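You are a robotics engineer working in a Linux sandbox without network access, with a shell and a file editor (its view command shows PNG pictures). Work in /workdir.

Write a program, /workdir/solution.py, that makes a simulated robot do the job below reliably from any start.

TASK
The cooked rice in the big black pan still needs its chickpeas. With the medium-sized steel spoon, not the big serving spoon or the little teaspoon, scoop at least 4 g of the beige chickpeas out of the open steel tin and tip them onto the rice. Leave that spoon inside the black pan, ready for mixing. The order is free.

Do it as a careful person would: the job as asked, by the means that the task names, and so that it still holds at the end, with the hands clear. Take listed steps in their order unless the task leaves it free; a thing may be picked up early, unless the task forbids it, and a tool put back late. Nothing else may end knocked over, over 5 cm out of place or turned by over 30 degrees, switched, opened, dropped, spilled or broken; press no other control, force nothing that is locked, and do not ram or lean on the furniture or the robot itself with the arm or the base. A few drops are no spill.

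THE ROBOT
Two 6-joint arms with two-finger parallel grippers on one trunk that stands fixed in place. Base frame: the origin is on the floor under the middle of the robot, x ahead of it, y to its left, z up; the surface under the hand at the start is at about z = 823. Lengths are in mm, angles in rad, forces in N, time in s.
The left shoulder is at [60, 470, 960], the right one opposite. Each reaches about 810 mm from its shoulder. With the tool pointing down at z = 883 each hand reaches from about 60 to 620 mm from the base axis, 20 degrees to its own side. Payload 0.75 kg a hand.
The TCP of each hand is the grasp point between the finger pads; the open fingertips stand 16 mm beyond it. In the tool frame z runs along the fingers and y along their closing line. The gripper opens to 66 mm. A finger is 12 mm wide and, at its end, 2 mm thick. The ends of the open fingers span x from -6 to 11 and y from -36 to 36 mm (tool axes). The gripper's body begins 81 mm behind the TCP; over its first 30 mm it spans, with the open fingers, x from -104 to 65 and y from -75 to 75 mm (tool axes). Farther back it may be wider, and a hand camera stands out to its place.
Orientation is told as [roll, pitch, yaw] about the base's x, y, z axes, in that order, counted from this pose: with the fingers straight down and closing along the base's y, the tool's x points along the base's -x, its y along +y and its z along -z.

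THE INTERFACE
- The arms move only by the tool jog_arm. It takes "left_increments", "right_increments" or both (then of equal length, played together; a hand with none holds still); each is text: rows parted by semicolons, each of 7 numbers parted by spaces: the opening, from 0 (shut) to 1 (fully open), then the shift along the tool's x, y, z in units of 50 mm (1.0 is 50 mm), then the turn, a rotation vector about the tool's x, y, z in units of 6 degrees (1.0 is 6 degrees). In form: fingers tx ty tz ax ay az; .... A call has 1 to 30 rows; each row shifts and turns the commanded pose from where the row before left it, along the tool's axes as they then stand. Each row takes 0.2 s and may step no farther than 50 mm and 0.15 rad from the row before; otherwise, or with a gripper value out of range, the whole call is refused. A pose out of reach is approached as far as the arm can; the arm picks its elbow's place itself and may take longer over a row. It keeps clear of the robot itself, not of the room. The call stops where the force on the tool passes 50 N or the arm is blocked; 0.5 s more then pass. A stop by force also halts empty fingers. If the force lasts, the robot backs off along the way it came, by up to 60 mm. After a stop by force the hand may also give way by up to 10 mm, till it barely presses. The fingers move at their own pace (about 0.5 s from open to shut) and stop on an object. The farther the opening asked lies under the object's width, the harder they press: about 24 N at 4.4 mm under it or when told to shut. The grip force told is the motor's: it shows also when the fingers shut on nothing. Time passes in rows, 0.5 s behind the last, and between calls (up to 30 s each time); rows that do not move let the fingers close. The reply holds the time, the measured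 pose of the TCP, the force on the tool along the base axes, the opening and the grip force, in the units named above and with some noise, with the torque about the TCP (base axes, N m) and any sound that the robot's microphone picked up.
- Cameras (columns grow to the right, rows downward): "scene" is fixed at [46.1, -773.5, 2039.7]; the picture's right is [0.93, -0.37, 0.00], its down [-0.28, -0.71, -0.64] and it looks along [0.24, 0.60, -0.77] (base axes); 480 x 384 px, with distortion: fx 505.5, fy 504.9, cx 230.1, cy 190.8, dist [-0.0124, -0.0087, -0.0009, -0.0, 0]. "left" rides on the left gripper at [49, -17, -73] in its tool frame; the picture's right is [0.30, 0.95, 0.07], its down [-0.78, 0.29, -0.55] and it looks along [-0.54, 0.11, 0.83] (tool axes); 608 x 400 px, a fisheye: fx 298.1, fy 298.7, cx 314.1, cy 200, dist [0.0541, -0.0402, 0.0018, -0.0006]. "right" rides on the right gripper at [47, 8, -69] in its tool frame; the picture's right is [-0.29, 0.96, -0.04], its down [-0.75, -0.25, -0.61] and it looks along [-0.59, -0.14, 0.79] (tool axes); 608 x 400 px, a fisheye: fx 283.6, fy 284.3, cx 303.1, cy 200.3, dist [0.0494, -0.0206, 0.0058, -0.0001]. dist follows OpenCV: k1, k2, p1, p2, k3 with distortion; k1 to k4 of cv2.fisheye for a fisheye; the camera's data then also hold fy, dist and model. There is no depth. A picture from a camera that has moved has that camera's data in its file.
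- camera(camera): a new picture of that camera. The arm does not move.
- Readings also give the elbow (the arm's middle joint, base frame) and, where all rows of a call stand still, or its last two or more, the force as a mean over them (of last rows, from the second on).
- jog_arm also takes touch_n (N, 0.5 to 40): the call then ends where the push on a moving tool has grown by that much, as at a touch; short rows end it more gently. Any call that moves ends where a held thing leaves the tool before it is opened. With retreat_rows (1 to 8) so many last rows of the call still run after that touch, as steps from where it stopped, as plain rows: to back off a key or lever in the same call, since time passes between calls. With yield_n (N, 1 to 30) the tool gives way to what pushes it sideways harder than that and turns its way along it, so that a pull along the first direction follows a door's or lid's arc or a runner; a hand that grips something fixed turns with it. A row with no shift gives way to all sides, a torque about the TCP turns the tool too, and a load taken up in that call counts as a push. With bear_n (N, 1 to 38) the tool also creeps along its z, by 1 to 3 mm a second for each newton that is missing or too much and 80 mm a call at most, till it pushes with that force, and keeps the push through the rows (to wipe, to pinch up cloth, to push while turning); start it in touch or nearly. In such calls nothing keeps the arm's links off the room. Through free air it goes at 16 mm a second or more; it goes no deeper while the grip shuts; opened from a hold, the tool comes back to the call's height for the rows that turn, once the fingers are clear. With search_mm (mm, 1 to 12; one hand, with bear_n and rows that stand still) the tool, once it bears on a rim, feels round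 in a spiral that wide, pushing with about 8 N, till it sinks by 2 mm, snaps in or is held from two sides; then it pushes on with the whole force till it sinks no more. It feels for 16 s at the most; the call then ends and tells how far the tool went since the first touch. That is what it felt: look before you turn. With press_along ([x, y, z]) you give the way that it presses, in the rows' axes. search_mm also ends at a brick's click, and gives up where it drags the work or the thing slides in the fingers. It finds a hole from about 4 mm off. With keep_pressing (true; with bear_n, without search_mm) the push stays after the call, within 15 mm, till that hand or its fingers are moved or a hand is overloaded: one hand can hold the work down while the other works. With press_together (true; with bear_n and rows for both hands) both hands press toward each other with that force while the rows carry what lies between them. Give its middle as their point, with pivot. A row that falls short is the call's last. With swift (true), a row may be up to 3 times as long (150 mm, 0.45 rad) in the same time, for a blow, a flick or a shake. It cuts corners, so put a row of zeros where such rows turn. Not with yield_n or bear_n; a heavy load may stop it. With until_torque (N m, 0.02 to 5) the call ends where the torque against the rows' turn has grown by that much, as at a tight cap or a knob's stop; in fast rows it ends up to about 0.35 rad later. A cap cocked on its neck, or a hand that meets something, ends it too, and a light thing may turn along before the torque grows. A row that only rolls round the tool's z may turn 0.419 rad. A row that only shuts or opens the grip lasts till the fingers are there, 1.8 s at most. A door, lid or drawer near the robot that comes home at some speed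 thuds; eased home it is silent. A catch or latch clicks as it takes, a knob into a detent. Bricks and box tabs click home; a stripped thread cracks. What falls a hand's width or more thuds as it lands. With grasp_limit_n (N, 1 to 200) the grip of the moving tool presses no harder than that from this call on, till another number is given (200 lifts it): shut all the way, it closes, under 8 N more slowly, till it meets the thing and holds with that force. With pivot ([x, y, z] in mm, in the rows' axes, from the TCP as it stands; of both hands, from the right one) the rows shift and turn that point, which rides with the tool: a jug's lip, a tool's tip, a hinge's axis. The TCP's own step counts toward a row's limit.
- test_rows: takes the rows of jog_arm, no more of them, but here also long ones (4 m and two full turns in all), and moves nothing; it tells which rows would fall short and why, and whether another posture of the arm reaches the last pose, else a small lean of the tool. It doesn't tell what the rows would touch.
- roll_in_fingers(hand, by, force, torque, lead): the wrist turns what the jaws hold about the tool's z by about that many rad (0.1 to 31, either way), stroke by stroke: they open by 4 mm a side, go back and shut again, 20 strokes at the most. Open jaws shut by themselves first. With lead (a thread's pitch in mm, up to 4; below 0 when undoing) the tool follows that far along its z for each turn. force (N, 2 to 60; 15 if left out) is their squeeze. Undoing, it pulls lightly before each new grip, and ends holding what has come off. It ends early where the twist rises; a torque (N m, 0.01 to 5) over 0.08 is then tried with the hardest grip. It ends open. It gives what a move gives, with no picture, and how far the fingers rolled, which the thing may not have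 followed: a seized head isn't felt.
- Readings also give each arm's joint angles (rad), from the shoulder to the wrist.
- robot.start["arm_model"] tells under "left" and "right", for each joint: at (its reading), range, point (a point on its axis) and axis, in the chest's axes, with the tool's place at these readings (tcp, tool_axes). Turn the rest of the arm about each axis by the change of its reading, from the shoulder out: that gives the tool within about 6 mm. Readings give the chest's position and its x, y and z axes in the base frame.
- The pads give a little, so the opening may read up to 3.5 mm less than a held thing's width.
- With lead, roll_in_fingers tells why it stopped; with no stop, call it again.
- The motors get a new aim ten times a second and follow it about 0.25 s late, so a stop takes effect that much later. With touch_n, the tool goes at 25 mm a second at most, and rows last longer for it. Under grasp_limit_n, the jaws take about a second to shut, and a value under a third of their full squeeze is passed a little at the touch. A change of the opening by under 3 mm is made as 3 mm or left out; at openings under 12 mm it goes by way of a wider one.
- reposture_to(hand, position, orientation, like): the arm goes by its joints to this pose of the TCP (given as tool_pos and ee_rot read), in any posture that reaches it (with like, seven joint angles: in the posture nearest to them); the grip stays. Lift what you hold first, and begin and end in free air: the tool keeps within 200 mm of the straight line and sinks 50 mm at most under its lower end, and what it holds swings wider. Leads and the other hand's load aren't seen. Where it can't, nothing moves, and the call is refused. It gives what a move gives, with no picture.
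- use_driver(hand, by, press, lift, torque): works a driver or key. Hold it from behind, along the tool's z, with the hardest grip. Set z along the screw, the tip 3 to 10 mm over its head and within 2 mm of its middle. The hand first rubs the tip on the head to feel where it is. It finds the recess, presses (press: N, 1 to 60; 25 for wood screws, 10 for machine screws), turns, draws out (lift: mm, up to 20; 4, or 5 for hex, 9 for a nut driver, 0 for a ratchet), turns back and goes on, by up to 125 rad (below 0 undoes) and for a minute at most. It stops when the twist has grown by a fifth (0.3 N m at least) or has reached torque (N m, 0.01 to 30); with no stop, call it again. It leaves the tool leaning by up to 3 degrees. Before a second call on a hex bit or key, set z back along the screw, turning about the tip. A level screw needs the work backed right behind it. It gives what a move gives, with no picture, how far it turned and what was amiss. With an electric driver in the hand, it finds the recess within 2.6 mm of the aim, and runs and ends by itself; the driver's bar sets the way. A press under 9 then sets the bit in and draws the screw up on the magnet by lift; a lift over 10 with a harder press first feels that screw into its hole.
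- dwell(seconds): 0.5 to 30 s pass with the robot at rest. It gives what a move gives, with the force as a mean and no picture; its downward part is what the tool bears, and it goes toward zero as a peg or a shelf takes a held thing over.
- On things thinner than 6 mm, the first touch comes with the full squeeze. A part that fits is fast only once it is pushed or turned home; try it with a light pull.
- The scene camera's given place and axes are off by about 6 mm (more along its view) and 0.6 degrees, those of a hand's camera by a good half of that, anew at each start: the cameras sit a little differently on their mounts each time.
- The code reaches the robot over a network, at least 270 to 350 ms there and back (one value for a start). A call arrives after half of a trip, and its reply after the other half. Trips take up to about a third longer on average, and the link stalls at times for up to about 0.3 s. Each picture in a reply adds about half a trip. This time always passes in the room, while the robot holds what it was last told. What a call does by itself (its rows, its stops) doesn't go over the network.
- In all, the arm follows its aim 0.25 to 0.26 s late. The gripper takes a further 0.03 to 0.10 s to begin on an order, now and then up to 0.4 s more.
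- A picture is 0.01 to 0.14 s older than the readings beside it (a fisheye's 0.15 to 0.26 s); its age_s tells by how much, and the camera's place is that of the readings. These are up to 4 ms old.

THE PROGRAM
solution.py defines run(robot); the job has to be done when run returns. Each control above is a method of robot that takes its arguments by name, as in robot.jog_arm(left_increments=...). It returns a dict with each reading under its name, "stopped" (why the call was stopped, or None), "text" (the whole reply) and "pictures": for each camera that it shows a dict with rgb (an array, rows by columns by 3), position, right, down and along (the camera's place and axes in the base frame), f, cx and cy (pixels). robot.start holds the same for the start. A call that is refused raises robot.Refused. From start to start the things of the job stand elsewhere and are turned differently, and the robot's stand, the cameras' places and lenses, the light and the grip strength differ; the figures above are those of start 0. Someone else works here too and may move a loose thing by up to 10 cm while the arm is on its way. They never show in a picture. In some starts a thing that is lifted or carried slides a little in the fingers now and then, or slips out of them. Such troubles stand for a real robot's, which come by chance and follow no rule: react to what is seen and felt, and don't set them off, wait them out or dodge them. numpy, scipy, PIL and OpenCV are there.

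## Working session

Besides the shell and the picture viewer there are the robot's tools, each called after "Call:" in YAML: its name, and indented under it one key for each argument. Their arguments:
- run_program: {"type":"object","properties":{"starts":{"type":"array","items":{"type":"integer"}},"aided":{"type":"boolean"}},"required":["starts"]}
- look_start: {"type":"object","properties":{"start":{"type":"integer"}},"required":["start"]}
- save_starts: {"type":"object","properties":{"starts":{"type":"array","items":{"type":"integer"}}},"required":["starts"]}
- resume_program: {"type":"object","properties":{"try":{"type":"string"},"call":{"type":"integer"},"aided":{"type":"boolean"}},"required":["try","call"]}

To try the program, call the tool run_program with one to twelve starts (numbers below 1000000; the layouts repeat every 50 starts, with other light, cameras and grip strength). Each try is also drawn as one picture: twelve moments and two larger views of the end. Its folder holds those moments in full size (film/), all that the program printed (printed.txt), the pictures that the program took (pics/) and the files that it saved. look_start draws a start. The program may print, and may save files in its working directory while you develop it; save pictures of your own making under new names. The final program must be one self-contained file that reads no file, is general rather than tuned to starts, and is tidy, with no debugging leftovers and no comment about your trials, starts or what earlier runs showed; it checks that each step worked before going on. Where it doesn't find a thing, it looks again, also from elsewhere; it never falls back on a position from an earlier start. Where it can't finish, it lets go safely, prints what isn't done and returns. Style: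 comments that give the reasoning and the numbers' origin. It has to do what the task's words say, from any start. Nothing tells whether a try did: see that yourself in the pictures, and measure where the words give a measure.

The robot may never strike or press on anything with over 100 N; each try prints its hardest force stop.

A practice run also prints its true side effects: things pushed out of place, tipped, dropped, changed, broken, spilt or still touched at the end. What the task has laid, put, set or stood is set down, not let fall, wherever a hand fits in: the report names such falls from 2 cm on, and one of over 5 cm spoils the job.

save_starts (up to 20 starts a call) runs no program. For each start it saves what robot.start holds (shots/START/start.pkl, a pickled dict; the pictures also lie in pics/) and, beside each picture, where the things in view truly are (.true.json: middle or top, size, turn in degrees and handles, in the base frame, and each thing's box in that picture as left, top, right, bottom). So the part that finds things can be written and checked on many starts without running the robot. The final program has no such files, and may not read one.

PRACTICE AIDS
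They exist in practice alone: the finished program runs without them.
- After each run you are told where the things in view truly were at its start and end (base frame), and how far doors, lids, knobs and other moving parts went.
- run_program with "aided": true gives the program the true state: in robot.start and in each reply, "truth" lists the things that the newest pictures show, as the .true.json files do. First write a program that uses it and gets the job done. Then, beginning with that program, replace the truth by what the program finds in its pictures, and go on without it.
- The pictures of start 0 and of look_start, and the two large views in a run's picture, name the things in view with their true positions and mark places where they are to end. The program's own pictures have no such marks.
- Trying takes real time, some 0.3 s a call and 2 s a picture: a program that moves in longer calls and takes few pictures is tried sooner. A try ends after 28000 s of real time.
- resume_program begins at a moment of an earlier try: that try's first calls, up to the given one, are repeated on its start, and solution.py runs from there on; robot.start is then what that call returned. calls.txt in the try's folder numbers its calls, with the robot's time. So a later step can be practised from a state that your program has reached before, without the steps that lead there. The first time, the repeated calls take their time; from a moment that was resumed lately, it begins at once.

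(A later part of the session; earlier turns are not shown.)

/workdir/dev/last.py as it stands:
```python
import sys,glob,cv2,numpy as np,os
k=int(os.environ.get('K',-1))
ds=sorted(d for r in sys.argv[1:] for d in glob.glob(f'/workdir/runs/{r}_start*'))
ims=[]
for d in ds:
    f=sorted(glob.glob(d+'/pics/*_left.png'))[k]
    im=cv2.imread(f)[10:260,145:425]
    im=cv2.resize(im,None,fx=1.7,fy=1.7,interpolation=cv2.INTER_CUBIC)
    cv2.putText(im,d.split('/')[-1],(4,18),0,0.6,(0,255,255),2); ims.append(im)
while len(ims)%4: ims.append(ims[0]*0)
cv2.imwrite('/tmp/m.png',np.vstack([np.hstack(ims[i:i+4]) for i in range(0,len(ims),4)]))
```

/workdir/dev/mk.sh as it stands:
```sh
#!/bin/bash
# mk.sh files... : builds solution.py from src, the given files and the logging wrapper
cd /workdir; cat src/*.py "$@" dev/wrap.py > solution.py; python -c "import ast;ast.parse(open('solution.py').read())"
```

View /tmp/m.png

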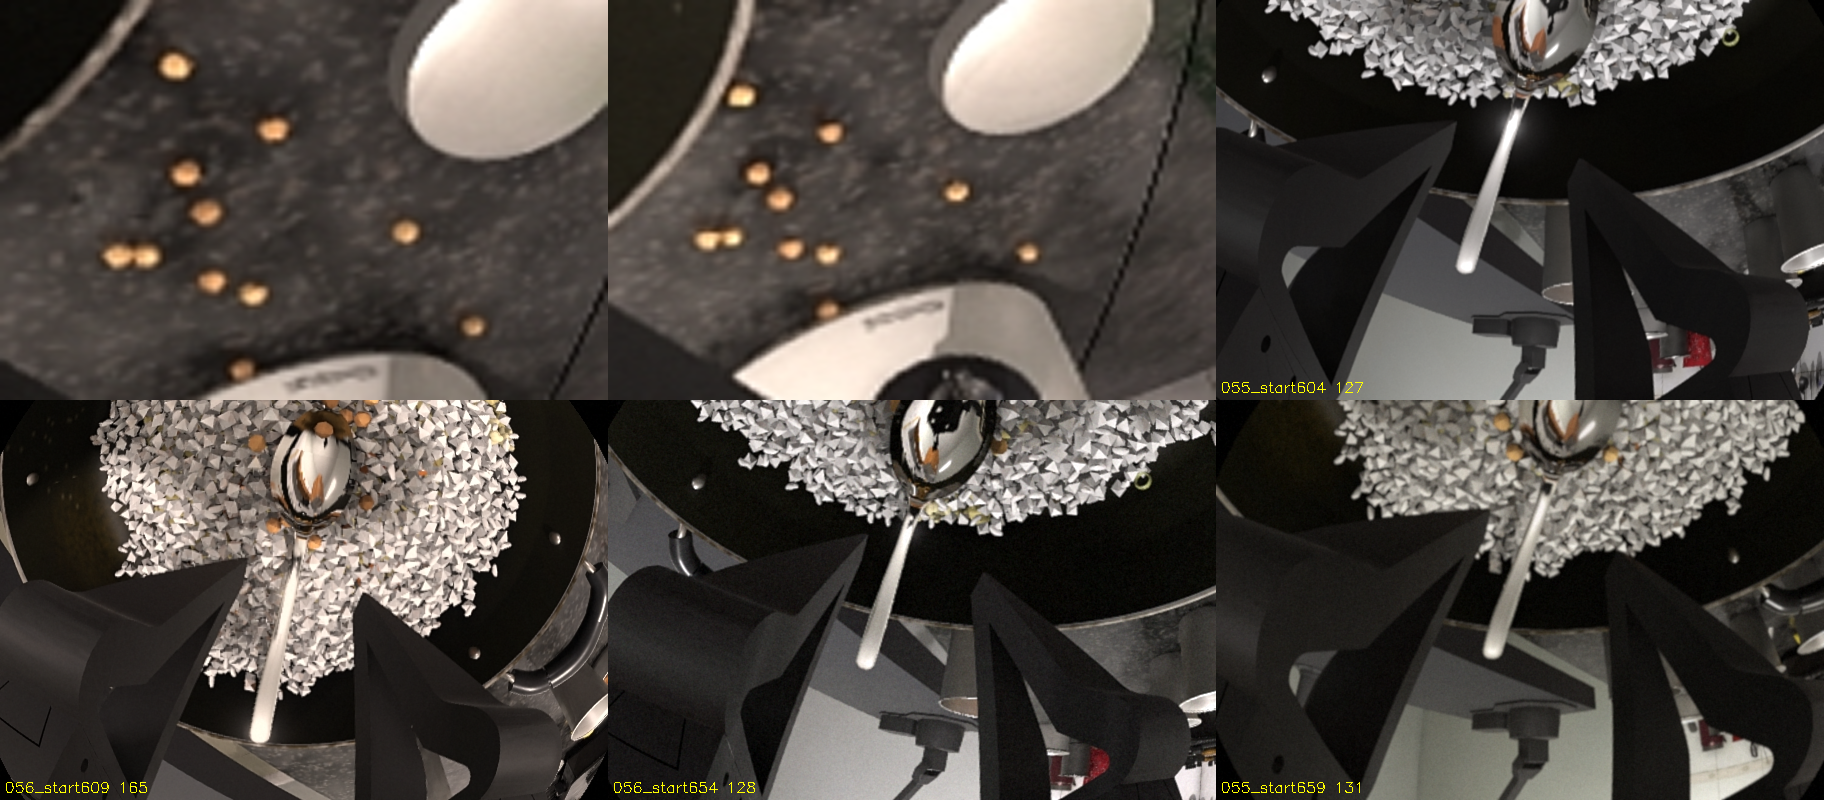

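Call:
run_program:
  starts: [40,41,42,43,44,45,46,47,48,49]

```text
start 40: the program ran to its end; ended at 344 s after 137 calls; force stops 0; side effects: none; picture: runs/058_start40/film.png
truly, at the start (base frame, mm): spoon middle [475.0, -132.0, 838.0], turned -104.0 degrees; chickpea tin middle [389.0, -87.0, 879.0], turned -99.0 degrees; black cooking pan middle [510.0, 213.0, 885.0], turned 5.0 degrees; steel tumbler middle [621.0, -104.0, 875.0], turned -148.0 degrees
truly, at the end (base frame, mm): spoon middle [505.0, 215.0, 877.0], turned 67.0 degrees; chickpea tin middle [389.0, -87.0, 879.0], turned -99.0 degrees; black cooking pan middle [510.0, 213.0, 885.0], turned 5.0 degrees; tea pan middle [393.0, -778.0, 878.0], turned -94.0 degrees; steel rice spoon middle [548.0, -473.0, 840.0], turned -65.0 degrees; top left drawer unit drawer middle [617.0, 282.0, 700.0], slid to 0.0 (shut 0.0, open 475.0); chickpea tin lid middle [670.0, 477.0, 836.0], turned -151.0 degrees
truly, parts that move: large burner knob turns from 0 (shut) to 180 (open) degrees: 0 at the start, 0 to 0 on the way, 0 at the end; left pot cupboard door turns from 0 (shut) to 108 (open) degrees: 0 at the start, 0 to 0 on the way, 0 at the end; top left drawer unit drawer slides from 0 (shut) to 475 (open) mm: 0 at the start, 0 to 0 on the way, 0 at the end; rice cooker heat dial turns from 210 (shut) to 0 (open) degrees: 210 at the start, 210 to 210 on the way, 210 at the end; blender speed dial turns from 0 (shut) to 120 (open) degrees: 0 at the start, 0 to 0 on the way, 0 at the end; second left drawer unit drawer slides from 0 (shut) to 475 (open) mm: 0 at the start, 0 to 0 on the way, 0 at the end
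Trouble: the spoon is not in view.
About 12.9 g of chickpeas show on the rice.
The spoon lies in the pan.

start 41: the program ran to its end; ended at 298 s after 116 calls; force stops 0; side effects: none; picture: runs/058_start41/film.png
truly, at the start (base frame, mm): spoon middle [420.0, -330.0, 831.0], turned 102.0 degrees; chickpea tin middle [329.0, -188.0, 873.0], turned 81.0 degrees; black cooking pan middle [475.0, 64.0, 879.0], turned 169.0 degrees; sponge middle [444.0, 549.0, 839.0]; dish brush middle [458.0, 743.0, 842.0], turned -93.0 degrees; steel tumbler middle [530.0, -390.0, 869.0], turned -67.0 degrees; steel tumbler middle [597.0, -225.0, 869.0], turned -129.0 degrees; dish cloth middle [673.0, 589.0, 823.0], its own corners [[572.0, 722.0, 823.0], [540.0, 497.0, 825.0], [766.0, 462.0, 823.0], [799.0, 687.0, 824.0]], 100% lying open; chickpea tin lid middle [677.0, 301.0, 830.0], turned -96.0 degrees
truly, at the end (base frame, mm): spoon middle [449.0, 93.0, 872.0], turned 64.0 degrees; chickpea tin middle [331.0, -187.0, 873.0], turned 81.0 degrees; black cooking pan middle [475.0, 64.0, 879.0], turned 169.0 degrees; steel tumbler middle [530.0, -390.0, 869.0], turned -67.0 degrees; top left drawer unit drawer middle [555.0, 156.0, 694.0], slid to 0.0 (shut 0.0, open 475.0); chickpea tin lid middle [677.0, 301.0, 830.0], turned -96.0 degrees; steel rice spoon middle [523.0, -624.0, 834.0], turned -83.0 degrees
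truly, parts that move: top left drawer unit drawer slides from 0 (shut) to 475 (open) mm: 0 at the start, 0 to 0 on the way, 0 at the end; rice cooker heat dial turns from 210 (shut) to 0 (open) degrees: 210 at the start, 210 to 210 on the way, 210 at the end; left pot cupboard door turns from 0 (shut) to 108 (open) degrees: 0 at the start, 0 to 0 on the way, 0 at the end; blender speed dial turns from 0 (shut) to 120 (open) degrees: 0 at the start, 0 to 0 on the way, 0 at the end; second left drawer unit drawer slides from 0 (shut) to 475 (open) mm: 0 at the start, 0 to 0 on the way, 0 at the end
About 11.0 g of chickpeas show on the rice.
The spoon lies in the pan.

start 42: the program ran to its end; ended at 357 s after 135 calls; force stops 0; side effects: none; picture: runs/058_start42/film.png
truly, at the start (base frame, mm): spoon middle [362.0, -300.0, 824.0], turned 9.0 degrees; chickpea tin middle [327.0, -126.0, 865.0], turned -115.0 degrees; black cooking pan middle [424.0, 170.0, 872.0], turned 91.0 degrees; steel tumbler middle [540.0, -198.0, 861.0], turned -73.0 degrees; steel tumbler middle [606.0, -122.0, 861.0], turned -43.0 degrees; teaspoon middle [579.0, -373.0, 820.0], turned -89.0 degrees
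truly, at the end (base frame, mm): spoon middle [427.0, 173.0, 866.0], turned 38.0 degrees; chickpea tin middle [327.0, -124.0, 865.0], turned -115.0 degrees; black cooking pan middle [424.0, 170.0, 872.0], turned 91.0 degrees; steel rice spoon middle [493.0, -479.0, 827.0], turned -106.0 degrees; top left drawer unit drawer middle [482.0, 264.0, 686.0], slid to 0.0 (shut 0.0, open 475.0); tea pan middle [352.0, -811.0, 864.0], turned -89.0 degrees; chickpea tin lid middle [573.0, 466.0, 823.0], turned -89.0 degrees
truly, parts that move: rice cooker heat dial turns from 210 (shut) to 0 (open) degrees: 210 at the start, 210 to 210 on the way, 210 at the end; top left drawer unit drawer slides from 0 (shut) to 475 (open) mm: 0 at the start, 0 to 0 on the way, 0 at the end; blender speed dial turns from 0 (shut) to 120 (open) degrees: 0 at the start, 0 to 0 on the way, 0 at the end
About 5.4 g of chickpeas show on the rice.
About 10.6 g of chickpeas show on the rice.
The spoon lies in the pan.

start 43: the program ran to its end; ended at 290 s after 113 calls; force stops 0; side effects: none; picture: runs/058_start43/film.png
truly, at the start (base frame, mm): spoon middle [353.0, -322.0, 835.0], turned -36.0 degrees; chickpea tin middle [405.0, -193.0, 876.0], turned -62.0 degrees; black cooking pan middle [510.0, 110.0, 882.0], turned 157.0 degrees; sponge middle [445.0, 563.0, 842.0]; chickpea tin lid middle [620.0, 384.0, 834.0], turned -119.0 degrees; dish brush middle [455.0, 758.0, 846.0], turned -92.0 degrees; steel tumbler middle [552.0, -338.0, 872.0], turned -103.0 degrees; steel tumbler middle [610.0, -183.0, 872.0], turned -124.0 degrees; dish cloth middle [673.0, 608.0, 827.0], its own corners [[570.0, 738.0, 827.0], [542.0, 513.0, 828.0], [769.0,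 483.0, 827.0], [797.0, 708.0, 827.0]], 100% lying open
truly, at the end (base frame, mm): spoon middle [483.0, 137.0, 875.0], turned 74.0 degrees; chickpea tin middle [404.0, -193.0, 876.0], turned -62.0 degrees; black cooking pan middle [510.0, 110.0, 882.0], turned 157.0 degrees; chickpea tin lid middle [620.0, 384.0, 834.0], turned -119.0 degrees; top left drawer unit drawer middle [564.0, 173.0, 697.0], slid to 0.0 (shut 0.0, open 475.0); steel rice spoon middle [499.0, -592.0, 838.0], turned -65.0 degrees; steel tumbler middle [552.0, -338.0, 872.0], turned -103.0 degrees; steel tumbler middle [610.0, -183.0, 872.0], turned -124.0 degrees
truly, parts that move: top left drawer unit drawer slides from 0 (shut) to 475 (open) mm: 0 at the start, 0 to 0 on the way, 0 at the end; rice cooker heat dial turns from 210 (shut) to 0 (open) degrees: 210 at the start, 210 to 210 on the way, 210 at the end; large burner knob turns from 0 (shut) to 180 (open) degrees: 0 at the start, 0 to 0 on the way, 0 at the end; left pot cupboard door turns from 0 (shut) to 108 (open) degrees: 0 at the start, 0 to 0 on the way, 0 at the end; blender speed dial turns from 0 (shut) to 120 (open) degrees: 0 at the start, 0 to 0 on the way, 0 at the end
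About 9.4 g of chickpeas show on the rice.
The spoon lies in the pan.

start 44: the program ran to its end; ended at 380 s after 159 calls; force stops 0; side effects: none; picture: runs/058_start44/film.png
truly, at the start (base frame, mm): spoon middle [452.0, -304.0, 821.0], turned -152.0 degrees; chickpea tin middle [502.0, -79.0, 862.0], turned 24.0 degrees; black cooking pan middle [534.0, 210.0, 869.0], turned 36.0 degrees
truly, at the end (base frame, mm): spoon middle [531.0, 227.0, 860.0], turned 91.0 degrees; chickpea tin middle [502.0, -79.0, 862.0], turned 24.0 degrees; black cooking pan middle [534.0, 210.0, 869.0], turned 36.0 degrees; top left drawer unit drawer middle [514.0, 318.0, 683.0], slid to 0.0 (shut 0.0, open 475.0); steel tumbler middle [610.0, -55.0, 858.0], turned -125.0 degrees
truly, parts that move: rice cooker heat dial turns from 210 (shut) to 0 (open) degrees: 210 at the start, 210 to 210 on the way, 210 at the end; large burner knob turns from 0 (shut) to 180 (open) degrees: 0 at the start, 0 to 0 on the way, 0 at the end; left pot cupboard door turns from 0 (shut) to 108 (open) degrees: 0 at the start, 0 to 0 on the way, 0 at the end; top left drawer unit drawer slides from 0 (shut) to 475 (open) mm: 0 at the start, 0 to 0 on the way, 0 at the end; blender speed dial turns from 0 (shut) to 120 (open) degrees: 0 at the start, 0 to 0 on the way, 0 at the end; second left drawer unit drawer slides from 0 (shut) to 475 (open) mm: 0 at the start, 0 to 0 on the way, 0 at the end
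About 9.8 g of chickpeas show on the rice.
Trouble: the right arm stopped: stopped in row 9 (right hand): the held thing left the tool; the commanded pose is now the measured one.
About 9.8 g of chickpeas show on the rice.
The spoon lies in the pan.

start 45: the program ran to its end; ended at 375 s after 148 calls; force stops 0; side effects: none; picture: runs/058_start45/film.png
truly, at the start (base frame, mm): spoon middle [496.0, -212.0, 823.0], turned 62.0 degrees; chickpea tin middle [385.0, -69.0, 864.0], turned 54.0 degrees; black cooking pan middle [547.0, 256.0, 870.0], turned 18.0 degrees; steel tumbler middle [617.0, -24.0, 860.0], turned -125.0 degrees
truly, at the end (base frame, mm): spoon middle [543.0, 258.0, 861.0], turned 51.0 degrees; chickpea tin middle [385.0, -69.0, 864.0], turned 54.0 degrees; black cooking pan middle [547.0, 256.0, 870.0], turned 18.0 degrees; top left drawer unit drawer middle [550.0, 329.0, 685.0], slid to 0.0 (shut 0.0, open 475.0); chickpea tin lid middle [667.0, 491.0, 822.0], turned -81.0 degrees; steel tumbler middle [617.0, -24.0, 860.0], turned -125.0 degrees
truly, parts that move: large burner knob turns from 0 (shut) to 180 (open) degrees: 0 at the start, 0 to 0 on the way, 0 at the end; left pot cupboard door turns from 0 (shut) to 108 (open) degrees: 0 at the start, 0 to 0 on the way, 0 at the end; top left drawer unit drawer slides from 0 (shut) to 475 (open) mm: 0 at the start, 0 to 0 on the way, 0 at the end; rice cooker heat dial turns from 210 (shut) to 0 (open) degrees: 210 at the start, 210 to 210 on the way, 210 at the end; blender speed dial turns from 0 (shut) to 120 (open) degrees: 0 at the start, 0 to 0 on the way, 0 at the end; second left drawer unit drawer slides from 0 (shut) to 475 (open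) mm: 0 at the start, 0 to 0 on the way, 0 at the end
Trouble: the right arm stopped: stopped in row 4 (right hand): the held thing left the tool; the commanded pose is now the measured one.
About 8.5 g of chickpeas show on the rice.
The spoon lies in the pan.

start 46: the program ran to its end; ended at 370 s after 159 calls; force stops 0; side effects: none; picture: runs/058_start46/film.png
truly, at the start (base frame, mm): spoon middle [429.0, -324.0, 825.0], turned 129.0 degrees; chickpea tin middle [417.0, -133.0, 866.0], turned -87.0 degrees; black cooking pan middle [436.0, 160.0, 872.0], turned -81.0 degrees; steel tumbler middle [646.0, -74.0, 862.0], turned -125.0 degrees; steel tumbler middle [672.0, -200.0, 862.0], turned -103.0 degrees
truly, at the end (base frame, mm): spoon middle [428.0, 158.0, 866.0], turned 52.0 degrees; chickpea tin middle [417.0, -132.0, 866.0], turned -87.0 degrees; black cooking pan middle [436.0, 160.0, 872.0], turned -81.0 degrees; top left drawer unit drawer middle [538.0, 269.0, 687.0], slid to 0.0 (shut 0.0, open 475.0)
truly, parts that move: rice cooker heat dial turns from 210 (shut) to 0 (open) degrees: 210 at the start, 210 to 210 on the way, 210 at the end; top left drawer unit drawer slides from 0 (shut) to 475 (open) mm: 0 at the start, 0 to 0 on the way, 0 at the end; large burner knob turns from 0 (shut) to 180 (open) degrees: 0 at the start, 0 to 0 on the way, 0 at the end; left pot cupboard door turns from 0 (shut) to 108 (open) degrees: 0 at the start, 0 to 0 on the way, 0 at the end
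Trouble: the spoon has rolled in the right fingers.
About 10.3 g of chickpeas show on the rice.
The spoon lies in the pan.

start 47: the program ran to its end; ended at 295 s after 112 calls; force stops 0; side effects: none; picture: runs/058_start47/film.png
truly, at the start (base frame, mm): spoon middle [320.0, -231.0, 822.0], turned 65.0 degrees; chickpea tin middle [447.0, -117.0, 864.0], turned 5.0 degrees; black cooking pan middle [414.0, 182.0, 870.0], turned 72.0 degrees; steel tumbler middle [590.0, -113.0, 860.0], turned -78.0 degrees; steel tumbler middle [589.0, -224.0, 860.0], turned -124.0 degrees
truly, at the end (base frame, mm): spoon middle [418.0, 184.0, 865.0], turned 28.0 degrees; chickpea tin middle [452.0, -116.0, 864.0], turned 4.0 degrees; black cooking pan middle [414.0, 182.0, 870.0], turned 72.0 degrees; steel rice spoon middle [496.0, -515.0, 825.0], turned -77.0 degrees; tea pan middle [334.0, -821.0, 863.0], turned -92.0 degrees; top left drawer unit drawer middle [520.0, 246.0, 685.0], slid to 0.0 (shut 0.0, open 475.0)
truly, parts that move: rice cooker heat dial turns from 210 (shut) to 0 (open) degrees: 210 at the start, 210 to 210 on the way, 210 at the end; top left drawer unit drawer slides from 0 (shut) to 475 (open) mm: 0 at the start, 0 to 0 on the way, 0 at the end; left pot cupboard door turns from 0 (shut) to 108 (open) degrees: 0 at the start, 0 to 0 on the way, 0 at the end
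About 9.7 g of chickpeas show on the rice.
The spoon lies in the pan.

start 48: the program ran to its end; ended at 359 s after 150 calls; force stops 0; side effects: none; picture: runs/058_start48/film.png
truly, at the start (base frame, mm): spoon middle [269.0, -277.0, 834.0], turned -43.0 degrees; chickpea tin middle [411.0, -83.0, 875.0], turned -156.0 degrees; black cooking pan middle [422.0, 186.0, 882.0], turned -92.0 degrees; steel tumbler middle [544.0, -84.0, 871.0], turned -102.0 degrees; steel tumbler middle [580.0, -181.0, 871.0], turned -45.0 degrees; teaspoon middle [558.0, -336.0, 830.0], turned -89.0 degrees
truly, at the end (base frame, mm): spoon middle [419.0, 189.0, 874.0], turned 41.0 degrees; chickpea tin middle [412.0, -83.0, 875.0], turned -157.0 degrees; black cooking pan middle [422.0, 186.0, 882.0], turned -92.0 degrees; tea pan middle [323.0, -735.0, 875.0], turned -104.0 degrees; steel rice spoon middle [478.0, -442.0, 837.0], turned -74.0 degrees; steel tumbler middle [544.0, -84.0, 871.0], turned -102.0 degrees
truly, parts that move: top left drawer unit drawer slides from 0 (shut) to 475 (open) mm: 0 at the start, 0 to 0 on the way, 0 at the end; rice cooker heat dial turns from 210 (shut) to 0 (open) degrees: 210 at the start, 210 to 210 on the way, 210 at the end; blender speed dial turns from 0 (shut) to 120 (open) degrees: 0 at the start, 0 to 0 on the way, 0 at the end; large burner knob turns from 0 (shut) to 180 (open) degrees: 0 at the start, 0 to 0 on the way, 0 at the end
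Trouble: the spoon is no longer where it was.
About 9.2 g of chickpeas show on the rice.
The spoon lies in the pan.

start 49: the program ran to its end; ended at 348 s after 146 calls; force stops 0; side effects: none; picture: runs/058_start49/film.png
truly, at the start (base frame, mm): spoon middle [324.0, -325.0, 822.0], turned -154.0 degrees; chickpea tin middle [377.0, -133.0, 863.0], turned 117.0 degrees; black cooking pan middle [503.0, 126.0, 870.0], turned 86.0 degrees; steel tumbler middle [542.0, -162.0, 859.0], turned -96.0 degrees; steel tumbler middle [522.0, -273.0, 859.0], turned -136.0 degrees
truly, at the end (base frame, mm): spoon middle [483.0, 137.0, 865.0], turned 67.0 degrees; chickpea tin middle [379.0, -133.0, 863.0], turned 116.0 degrees; black cooking pan middle [503.0, 126.0, 870.0], turned 86.0 degrees; chickpea tin lid middle [625.0, 371.0, 821.0], turned -151.0 degrees; top left drawer unit drawer middle [538.0, 225.0, 684.0], slid to 0.0 (shut 0.0, open 475.0); steel tumbler middle [542.0, -162.0, 859.0], turned -96.0 degrees; tea pan middle [322.0, -836.0, 862.0], turned -94.0 degrees; steel rice spoon middle [522.0, -574.0, 825.0], turned -82.0 degrees; steel tumbler middle [522.0, -273.0, 859.0], turned -136.0 degrees
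truly, parts that move: rice cooker heat dial turns from 210 (shut) to 0 (open) degrees: 210 at the start, 210 to 210 on the way, 210 at the end; top left drawer unit drawer slides from 0 (shut) to 475 (open) mm: 0 at the start, 0 to 0 on the way, 0 at the end; large burner knob turns from 0 (shut) to 180 (open) degrees: 0 at the start, 0 to 0 on the way, 0 at the end; left pot cupboard door turns from 0 (shut) to 108 (open) degrees: 0 at the start, 0 to 0 on the way, 0 at the end; blender speed dial turns from 0 (shut) to 120 (open) degrees: 0 at the start, 0 to 0 on the way, 0 at the end
Trouble: the spoon is no longer where it was.
About 12.2 g of chickpeas show on the rice.
The spoon lies in the pan.
```

```bash
cd /workdir && sed -i 's/\[10:260,145:425\]/[0:240,150:450]/; s/fx=1.7,fy=1.7/fx=1.6,fy=1.6/' dev/last.py && K=-2 python dev/last.py 058; for s in 44 45 46; do echo $s; grep -n -i "left the\|stop" runs/058_start$s/calls.txt | head -3; done; sed -n 88,112p runs/058_start44/calls.txt | tr '\n' ';'; ls runs/058_start44/pics/*.png | xargs -n1 basename | tail -28 | tr '\n' ' '
```

```text
44
45
46
88 224.0 s jog_arm;89 226.8 s jog_arm;90 231.4 s jog_arm;91 231.7 s camera;92 236.1 s jog_arm;93 242.9 s jog_arm;94 244.8 s jog_arm;95 245.1 s camera;96 248.6 s jog_arm;97 249.7 s reposture_to;98 250.8 s jog_arm;99 253.3 s jog_arm;100 256.2 s jog_arm;101 257.2 s reposture_to;102 258.5 s jog_arm;103 261.0 s jog_arm;104 266.8 s jog_arm;105 268.5 s jog_arm;106 272.2 s jog_arm;107 272.6 s camera;108 275.0 s jog_arm;109 275.6 s camera;110 278.0 s jog_arm;111 278.4 s camera;112 280.9 s jog_arm;064_right.png 067_right.png 069_right.png 073_right.png 080_right.png 092_right.png 107_right.png 115_left.png 120_left.png 134_left.png 136_left.png 138_left.png 140_left.png 144_right.png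 146_right.png 148_right.png 150_right.png 152_right.png 156_left.png 158_left.png 160_left.png 163_left.png 166_left.png 172_left.png 174_left.png 187_left.png 189_left.png 191_left.png 
```

View /tmp/m.png

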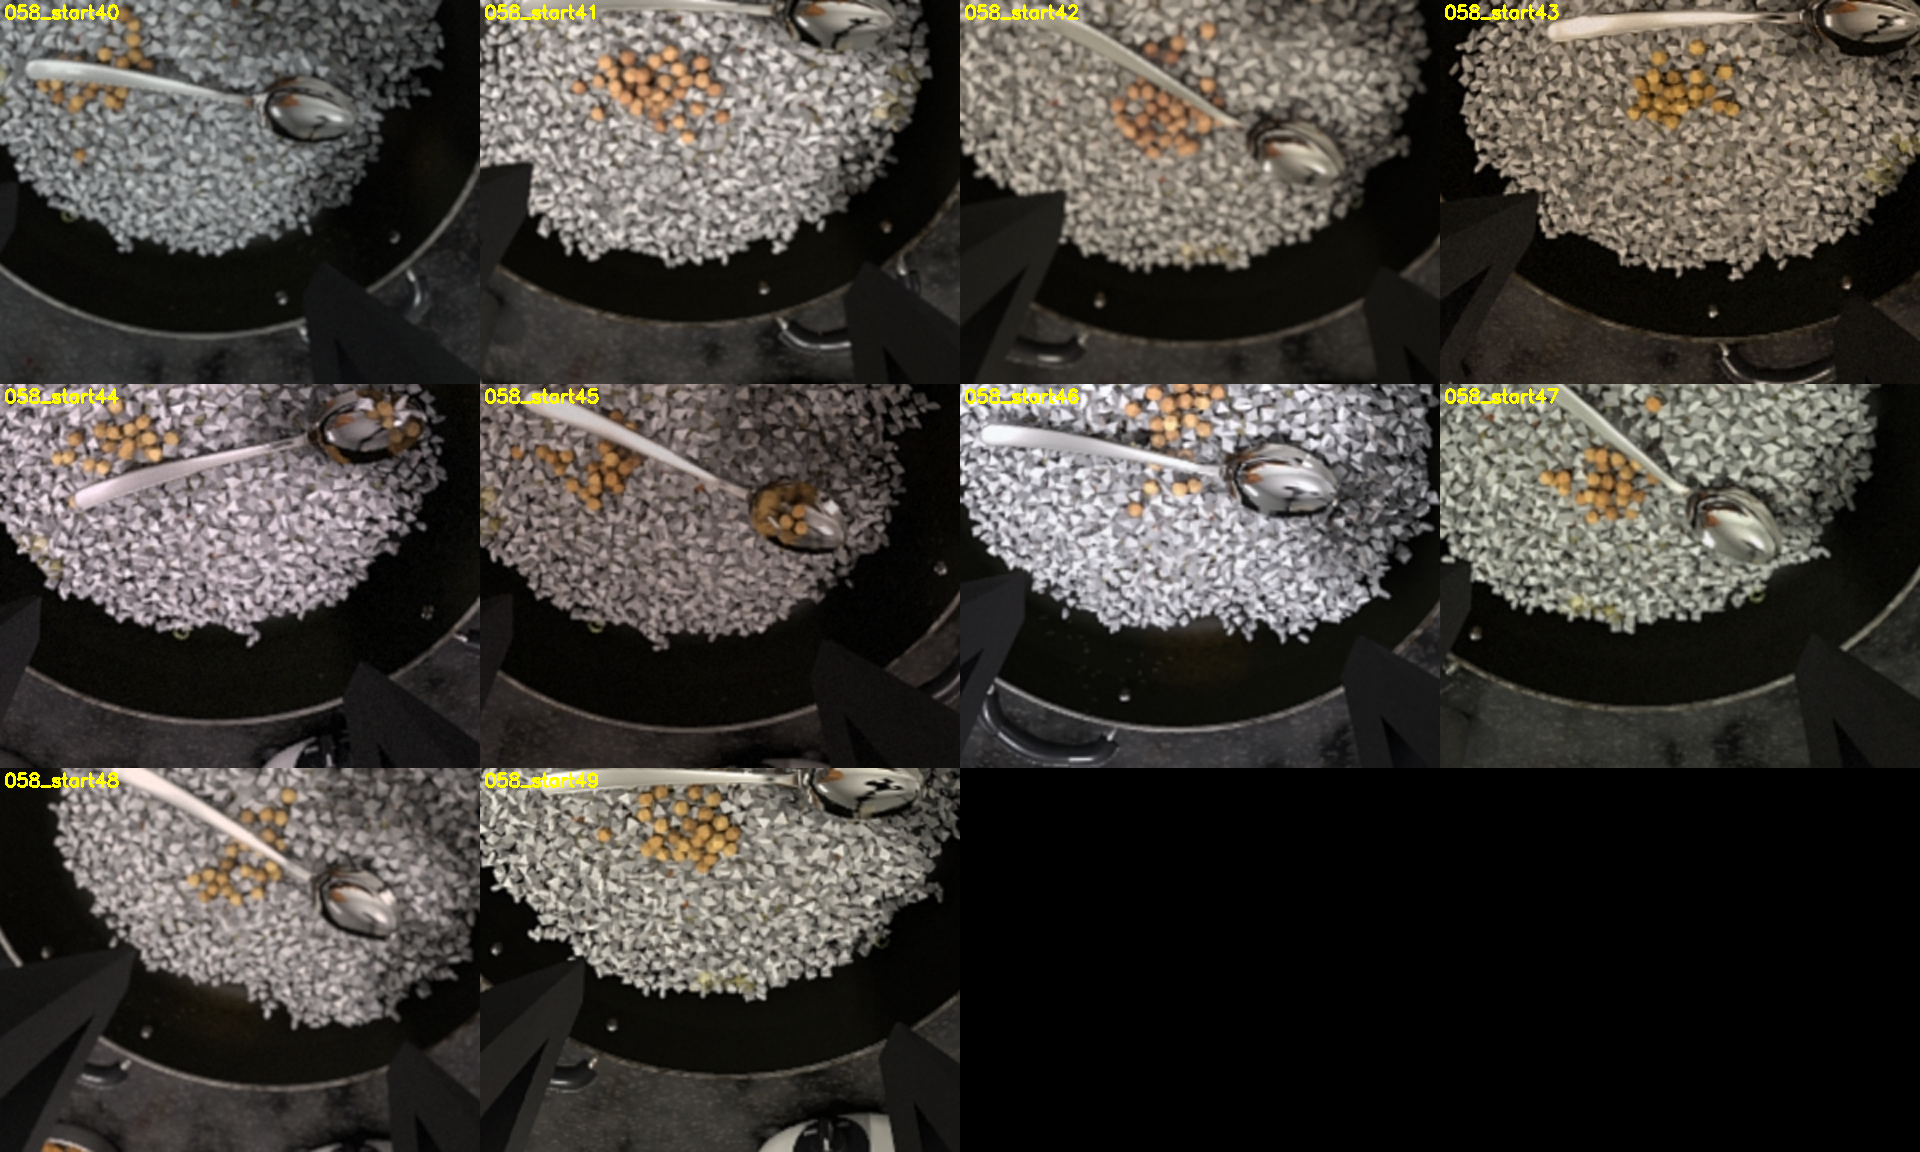

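View /workdir/runs/058_start44/film.png

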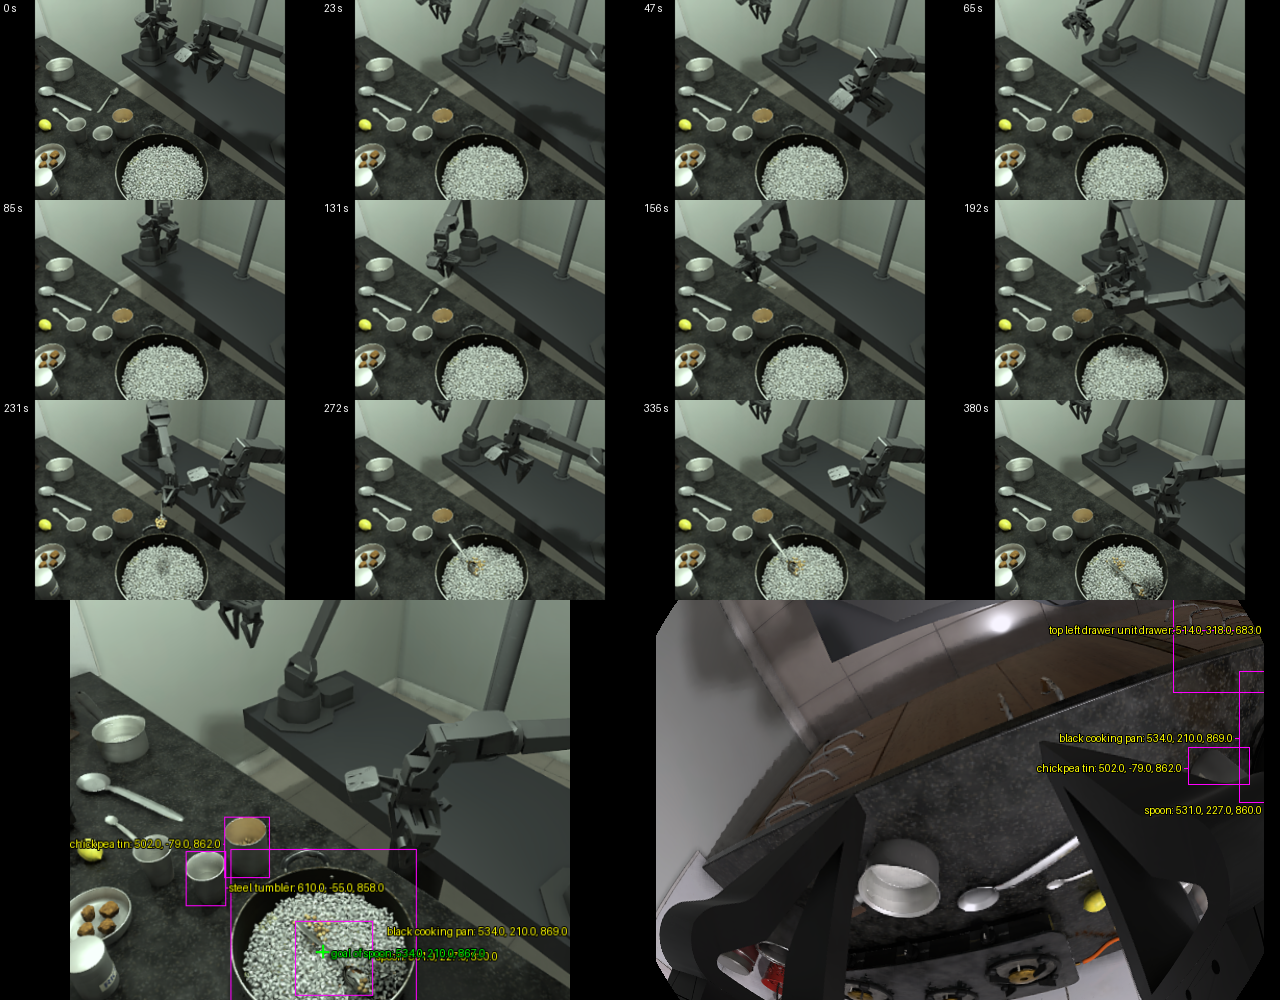

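```bash
cd /workdir && cmp solution.py old/final_v2.py && echo "solution.py is the tested file"; sed -n 55,80p runs/058_start45/calls.txt | tr '\n' ';'; python - <<'P'
import cv2,numpy as np
a=[cv2.imread(f'runs/058_start{s}/film.png')[:600] for s in (45,46)]
cv2.imwrite('/tmp/m.png',np.vstack(a))
P
echo; grep -n -i "start\b\|trial\|\brun\b\|earlier\|debug\|tried" solution.py | cut -c1-150
```

```text
solution.py is the tested file
55 137.9 s camera;56 140.4 s jog_arm;57 140.8 s camera;58 142.3 s jog_arm;59 145.6 s jog_arm;60 151.4 s jog_arm;61 156.9 s jog_arm;62 162.3 s jog_arm;63 168.8 s jog_arm;64 171.3 s jog_arm;65 172.5 s jog_arm;66 173.7 s jog_arm;67 175.2 s jog_arm;68 177.6 s jog_arm;69 178.0 s camera;70 183.9 s jog_arm;71 188.2 s jog_arm;72 190.8 s jog_arm;73 192.1 s jog_arm;74 193.3 s jog_arm;75 196.0 s jog_arm;76 200.3 s jog_arm;77 204.5 s jog_arm;78 208.7 s jog_arm;79 210.6 s jog_arm;80 210.9 s camera;
90:# Link lengths, the upper arm's built-in bend and the joint ranges, from robot.start["arm_model"].
173:        """Joint angles for a pose (elbow up, wrist bent as at the start), or None if out of reach."""
198:    def plan(self, poses, start=None):
200:        if start is None:
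203:            path, poses = [start], [self.forward(start), *poses]
260:        """Run a joint path at about speed (mm/s) and spin (rad/s), easing in and out of each call."""
299:        Where that would pass within 30 mm of something, ever wider random detours are tried.
341:        self.reading = robot.start
643:    the pivot. Random poses are tried, and drawn ever closer round those where the light differs
1191:def run(robot):
```

View /tmp/m.png

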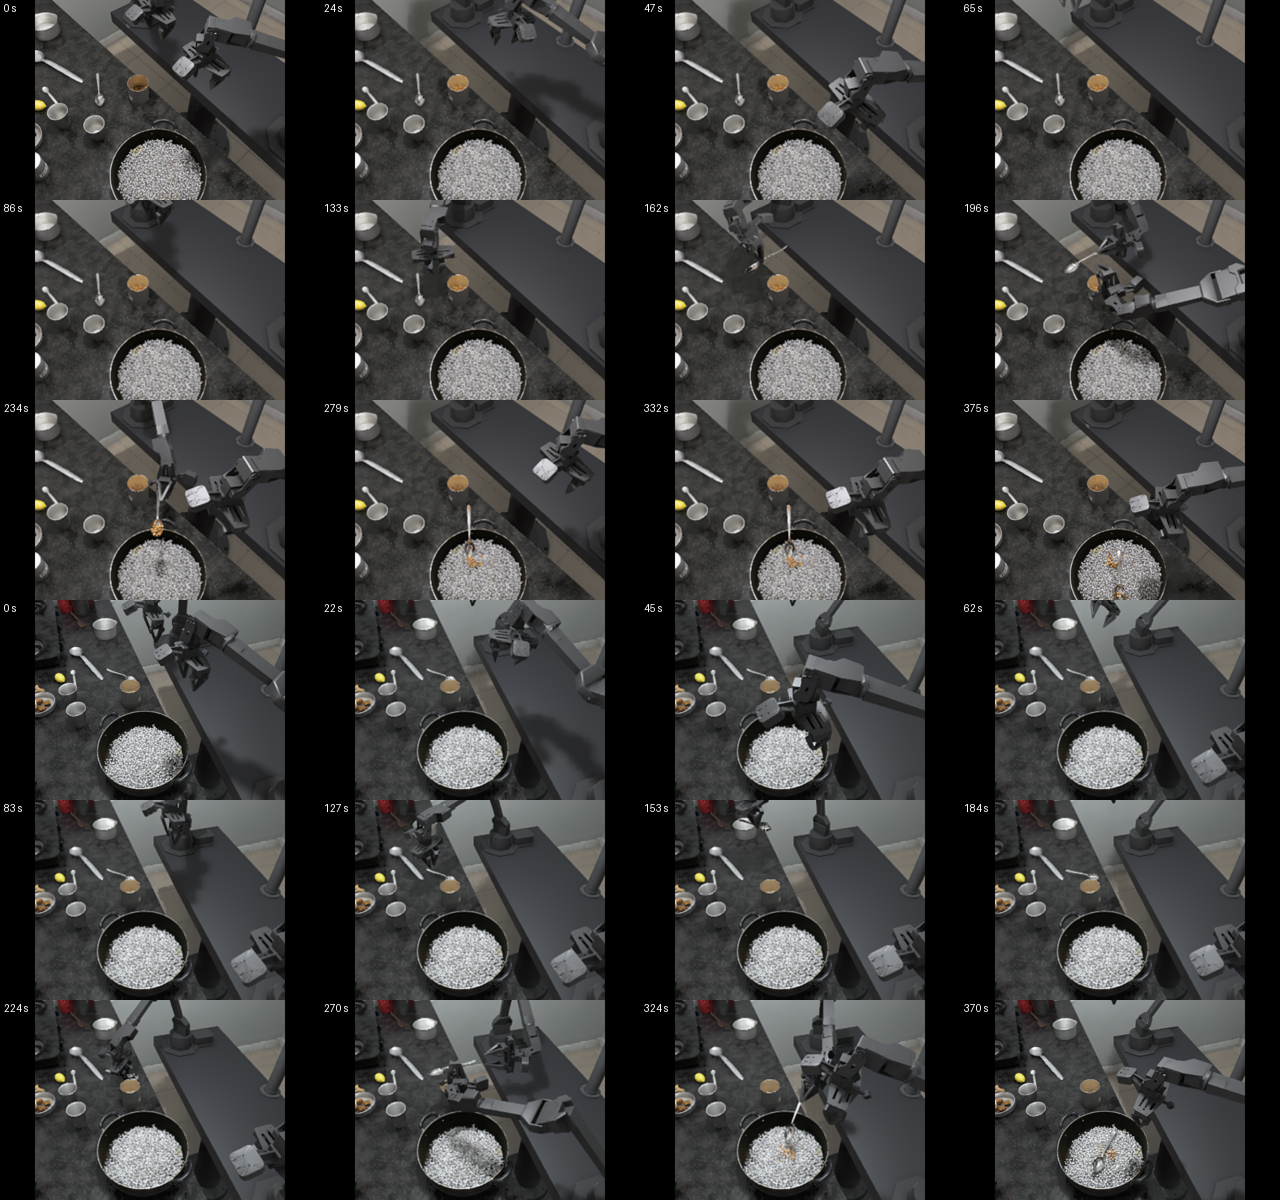

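```bash
cd /workdir && dev/mk.sh && echo built
```

```text
built
```

Call:
run_program:
  starts: [44,45,94,95]
  aided: true

```text
start 44: the program ran to its end; ended at 298 s after 120 calls; force stops 0; side effects: none; picture: runs/059_start44/film.png
truly, at the start (base frame, mm): spoon middle [452.0, -304.0, 821.0], turned -152.0 degrees; chickpea tin middle [502.0, -79.0, 862.0], turned 24.0 degrees; black cooking pan middle [534.0, 210.0, 869.0], turned 36.0 degrees
truly, at the end (base frame, mm): spoon middle [529.0, 213.0, 861.0], turned 64.0 degrees; chickpea tin middle [505.0, -78.0, 862.0], turned 24.0 degrees; black cooking pan middle [534.0, 210.0, 869.0], turned 36.0 degrees; top left drawer unit drawer middle [514.0, 318.0, 683.0], slid to 0.0 (shut 0.0, open 475.0); steel tumbler middle [610.0, -55.0, 858.0], turned -125.0 degrees; rice cooker heat dial middle [794.0, 240.0, 864.0], turned to 210.0 degrees (shut 210.0, open 0.0)
truly, parts that move: rice cooker heat dial turns from 210 (shut) to 0 (open) degrees: 210 at the start, 210 to 210 on the way, 210 at the end; large burner knob turns from 0 (shut) to 180 (open) degrees: 0 at the start, 0 to 0 on the way, 0 at the end; left pot cupboard door turns from 0 (shut) to 108 (open) degrees: 0 at the start, 0 to 0 on the way, 0 at the end; top left drawer unit drawer slides from 0 (shut) to 475 (open) mm: 0 at the start, 0 to 0 on the way, 0 at the end; blender speed dial turns from 0 (shut) to 120 (open) degrees: 0 at the start, 0 to 0 on the way, 0 at the end
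About 13.1 g of chickpeas show on the rice.
The spoon lies in the pan.

start 45: the program ran to its end; ended at 299 s after 115 calls; force stops 0; side effects: none; picture: runs/059_start45/film.png
truly, at the start (base frame, mm): spoon middle [496.0, -212.0, 823.0], turned 62.0 degrees; chickpea tin middle [385.0, -69.0, 864.0], turned 54.0 degrees; black cooking pan middle [547.0, 256.0, 870.0], turned 18.0 degrees; steel tumbler middle [617.0, -24.0, 860.0], turned -125.0 degrees
truly, at the end (base frame, mm): spoon middle [547.0, 259.0, 862.0], turned 54.0 degrees; chickpea tin middle [387.0, -68.0, 864.0], turned 54.0 degrees; black cooking pan middle [547.0, 256.0, 870.0], turned 18.0 degrees; top left drawer unit drawer middle [550.0, 329.0, 685.0], slid to 0.0 (shut 0.0, open 475.0); chickpea tin lid middle [667.0, 491.0, 822.0], turned -81.0 degrees; steel tumbler middle [617.0, -24.0, 860.0], turned -125.0 degrees
truly, parts that move: large burner knob turns from 0 (shut) to 180 (open) degrees: 0 at the start, 0 to 0 on the way, 0 at the end; left pot cupboard door turns from 0 (shut) to 108 (open) degrees: 0 at the start, 0 to 0 on the way, 0 at the end; top left drawer unit drawer slides from 0 (shut) to 475 (open) mm: 0 at the start, 0 to 0 on the way, 0 at the end; rice cooker heat dial turns from 210 (shut) to 0 (open) degrees: 210 at the start, 210 to 210 on the way, 210 at the end; blender speed dial turns from 0 (shut) to 120 (open) degrees: 0 at the start, 0 to 0 on the way, 0 at the end; second left drawer unit drawer slides from 0 (shut) to 475 (open) mm: 0 at the start, 0 to 0 on the way, 0 at the end
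About 11.4 g of chickpeas show on the rice.
The spoon lies in the pan.

start 94: the program ran to its end; ended at 293 s after 118 calls; force stops 0; side effects: none; picture: runs/059_start94/film.png
truly, at the start (base frame, mm): spoon middle [452.0, -304.0, 821.0], turned -152.0 degrees; chickpea tin middle [502.0, -79.0, 862.0], turned 24.0 degrees; black cooking pan middle [535.0, 209.0, 869.0], turned 36.0 degrees; steel tumbler middle [610.0, -55.0, 858.0], turned -125.0 degrees
truly, at the end (base frame, mm): spoon middle [532.0, 214.0, 860.0], turned 68.0 degrees; chickpea tin middle [502.0, -79.0, 862.0], turned 24.0 degrees; black cooking pan middle [535.0, 209.0, 869.0], turned 36.0 degrees; top left drawer unit drawer middle [514.0, 318.0, 683.0], slid to 0.0 (shut 0.0, open 475.0); steel tumbler middle [610.0, -55.0, 858.0], turned -125.0 degrees; rice cooker heat dial middle [794.0, 240.0, 864.0], turned to 210.0 degrees (shut 210.0, open 0.0)
truly, parts that move: rice cooker heat dial turns from 210 (shut) to 0 (open) degrees: 210 at the start, 210 to 210 on the way, 210 at the end; large burner knob turns from 0 (shut) to 180 (open) degrees: 0 at the start, 0 to 0 on the way, 0 at the end; left pot cupboard door turns from 0 (shut) to 108 (open) degrees: 0 at the start, 0 to 0 on the way, 0 at the end; top left drawer unit drawer slides from 0 (shut) to 475 (open) mm: 0 at the start, 0 to 0 on the way, 0 at the end; blender speed dial turns from 0 (shut) to 120 (open) degrees: 0 at the start, 0 to 0 on the way, 0 at the end
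About 10.4 g of chickpeas show on the rice.
The spoon lies in the pan.

start 95: the program ran to its end; ended at 293 s after 109 calls; force stops 0; side effects: none; picture: runs/059_start95/film.png
truly, at the start (base frame, mm): spoon middle [496.0, -212.0, 823.0], turned 62.0 degrees; chickpea tin middle [385.0, -69.0, 864.0], turned 54.0 degrees; black cooking pan middle [547.0, 256.0, 870.0], turned 18.0 degrees; steel tumbler middle [617.0, -24.0, 860.0], turned -125.0 degrees
truly, at the end (base frame, mm): spoon middle [547.0, 262.0, 862.0], turned 56.0 degrees; chickpea tin middle [390.0, -69.0, 864.0], turned 52.0 degrees; black cooking pan middle [547.0, 256.0, 870.0], turned 18.0 degrees; top left drawer unit drawer middle [550.0, 329.0, 685.0], slid to 0.0 (shut 0.0, open 475.0); chickpea tin lid middle [667.0, 491.0, 822.0], turned -81.0 degrees; steel tumbler middle [617.0, -24.0, 860.0], turned -125.0 degrees
truly, parts that move: top left drawer unit drawer slides from 0 (shut) to 475 (open) mm: 0 at the start, 0 to 0 on the way, 0 at the end; rice cooker heat dial turns from 210 (shut) to 0 (open) degrees: 210 at the start, 210 to 210 on the way, 210 at the end; blender speed dial turns from 0 (shut) to 120 (open) degrees: 0 at the start, 0 to 0 on the way, 0 at the end; second left drawer unit drawer slides from 0 (shut) to 475 (open) mm: 0 at the start, 0 to 0 on the way, 0 at the end
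About 11.6 g of chickpeas show on the rice.
The spoon lies in the pan.
```

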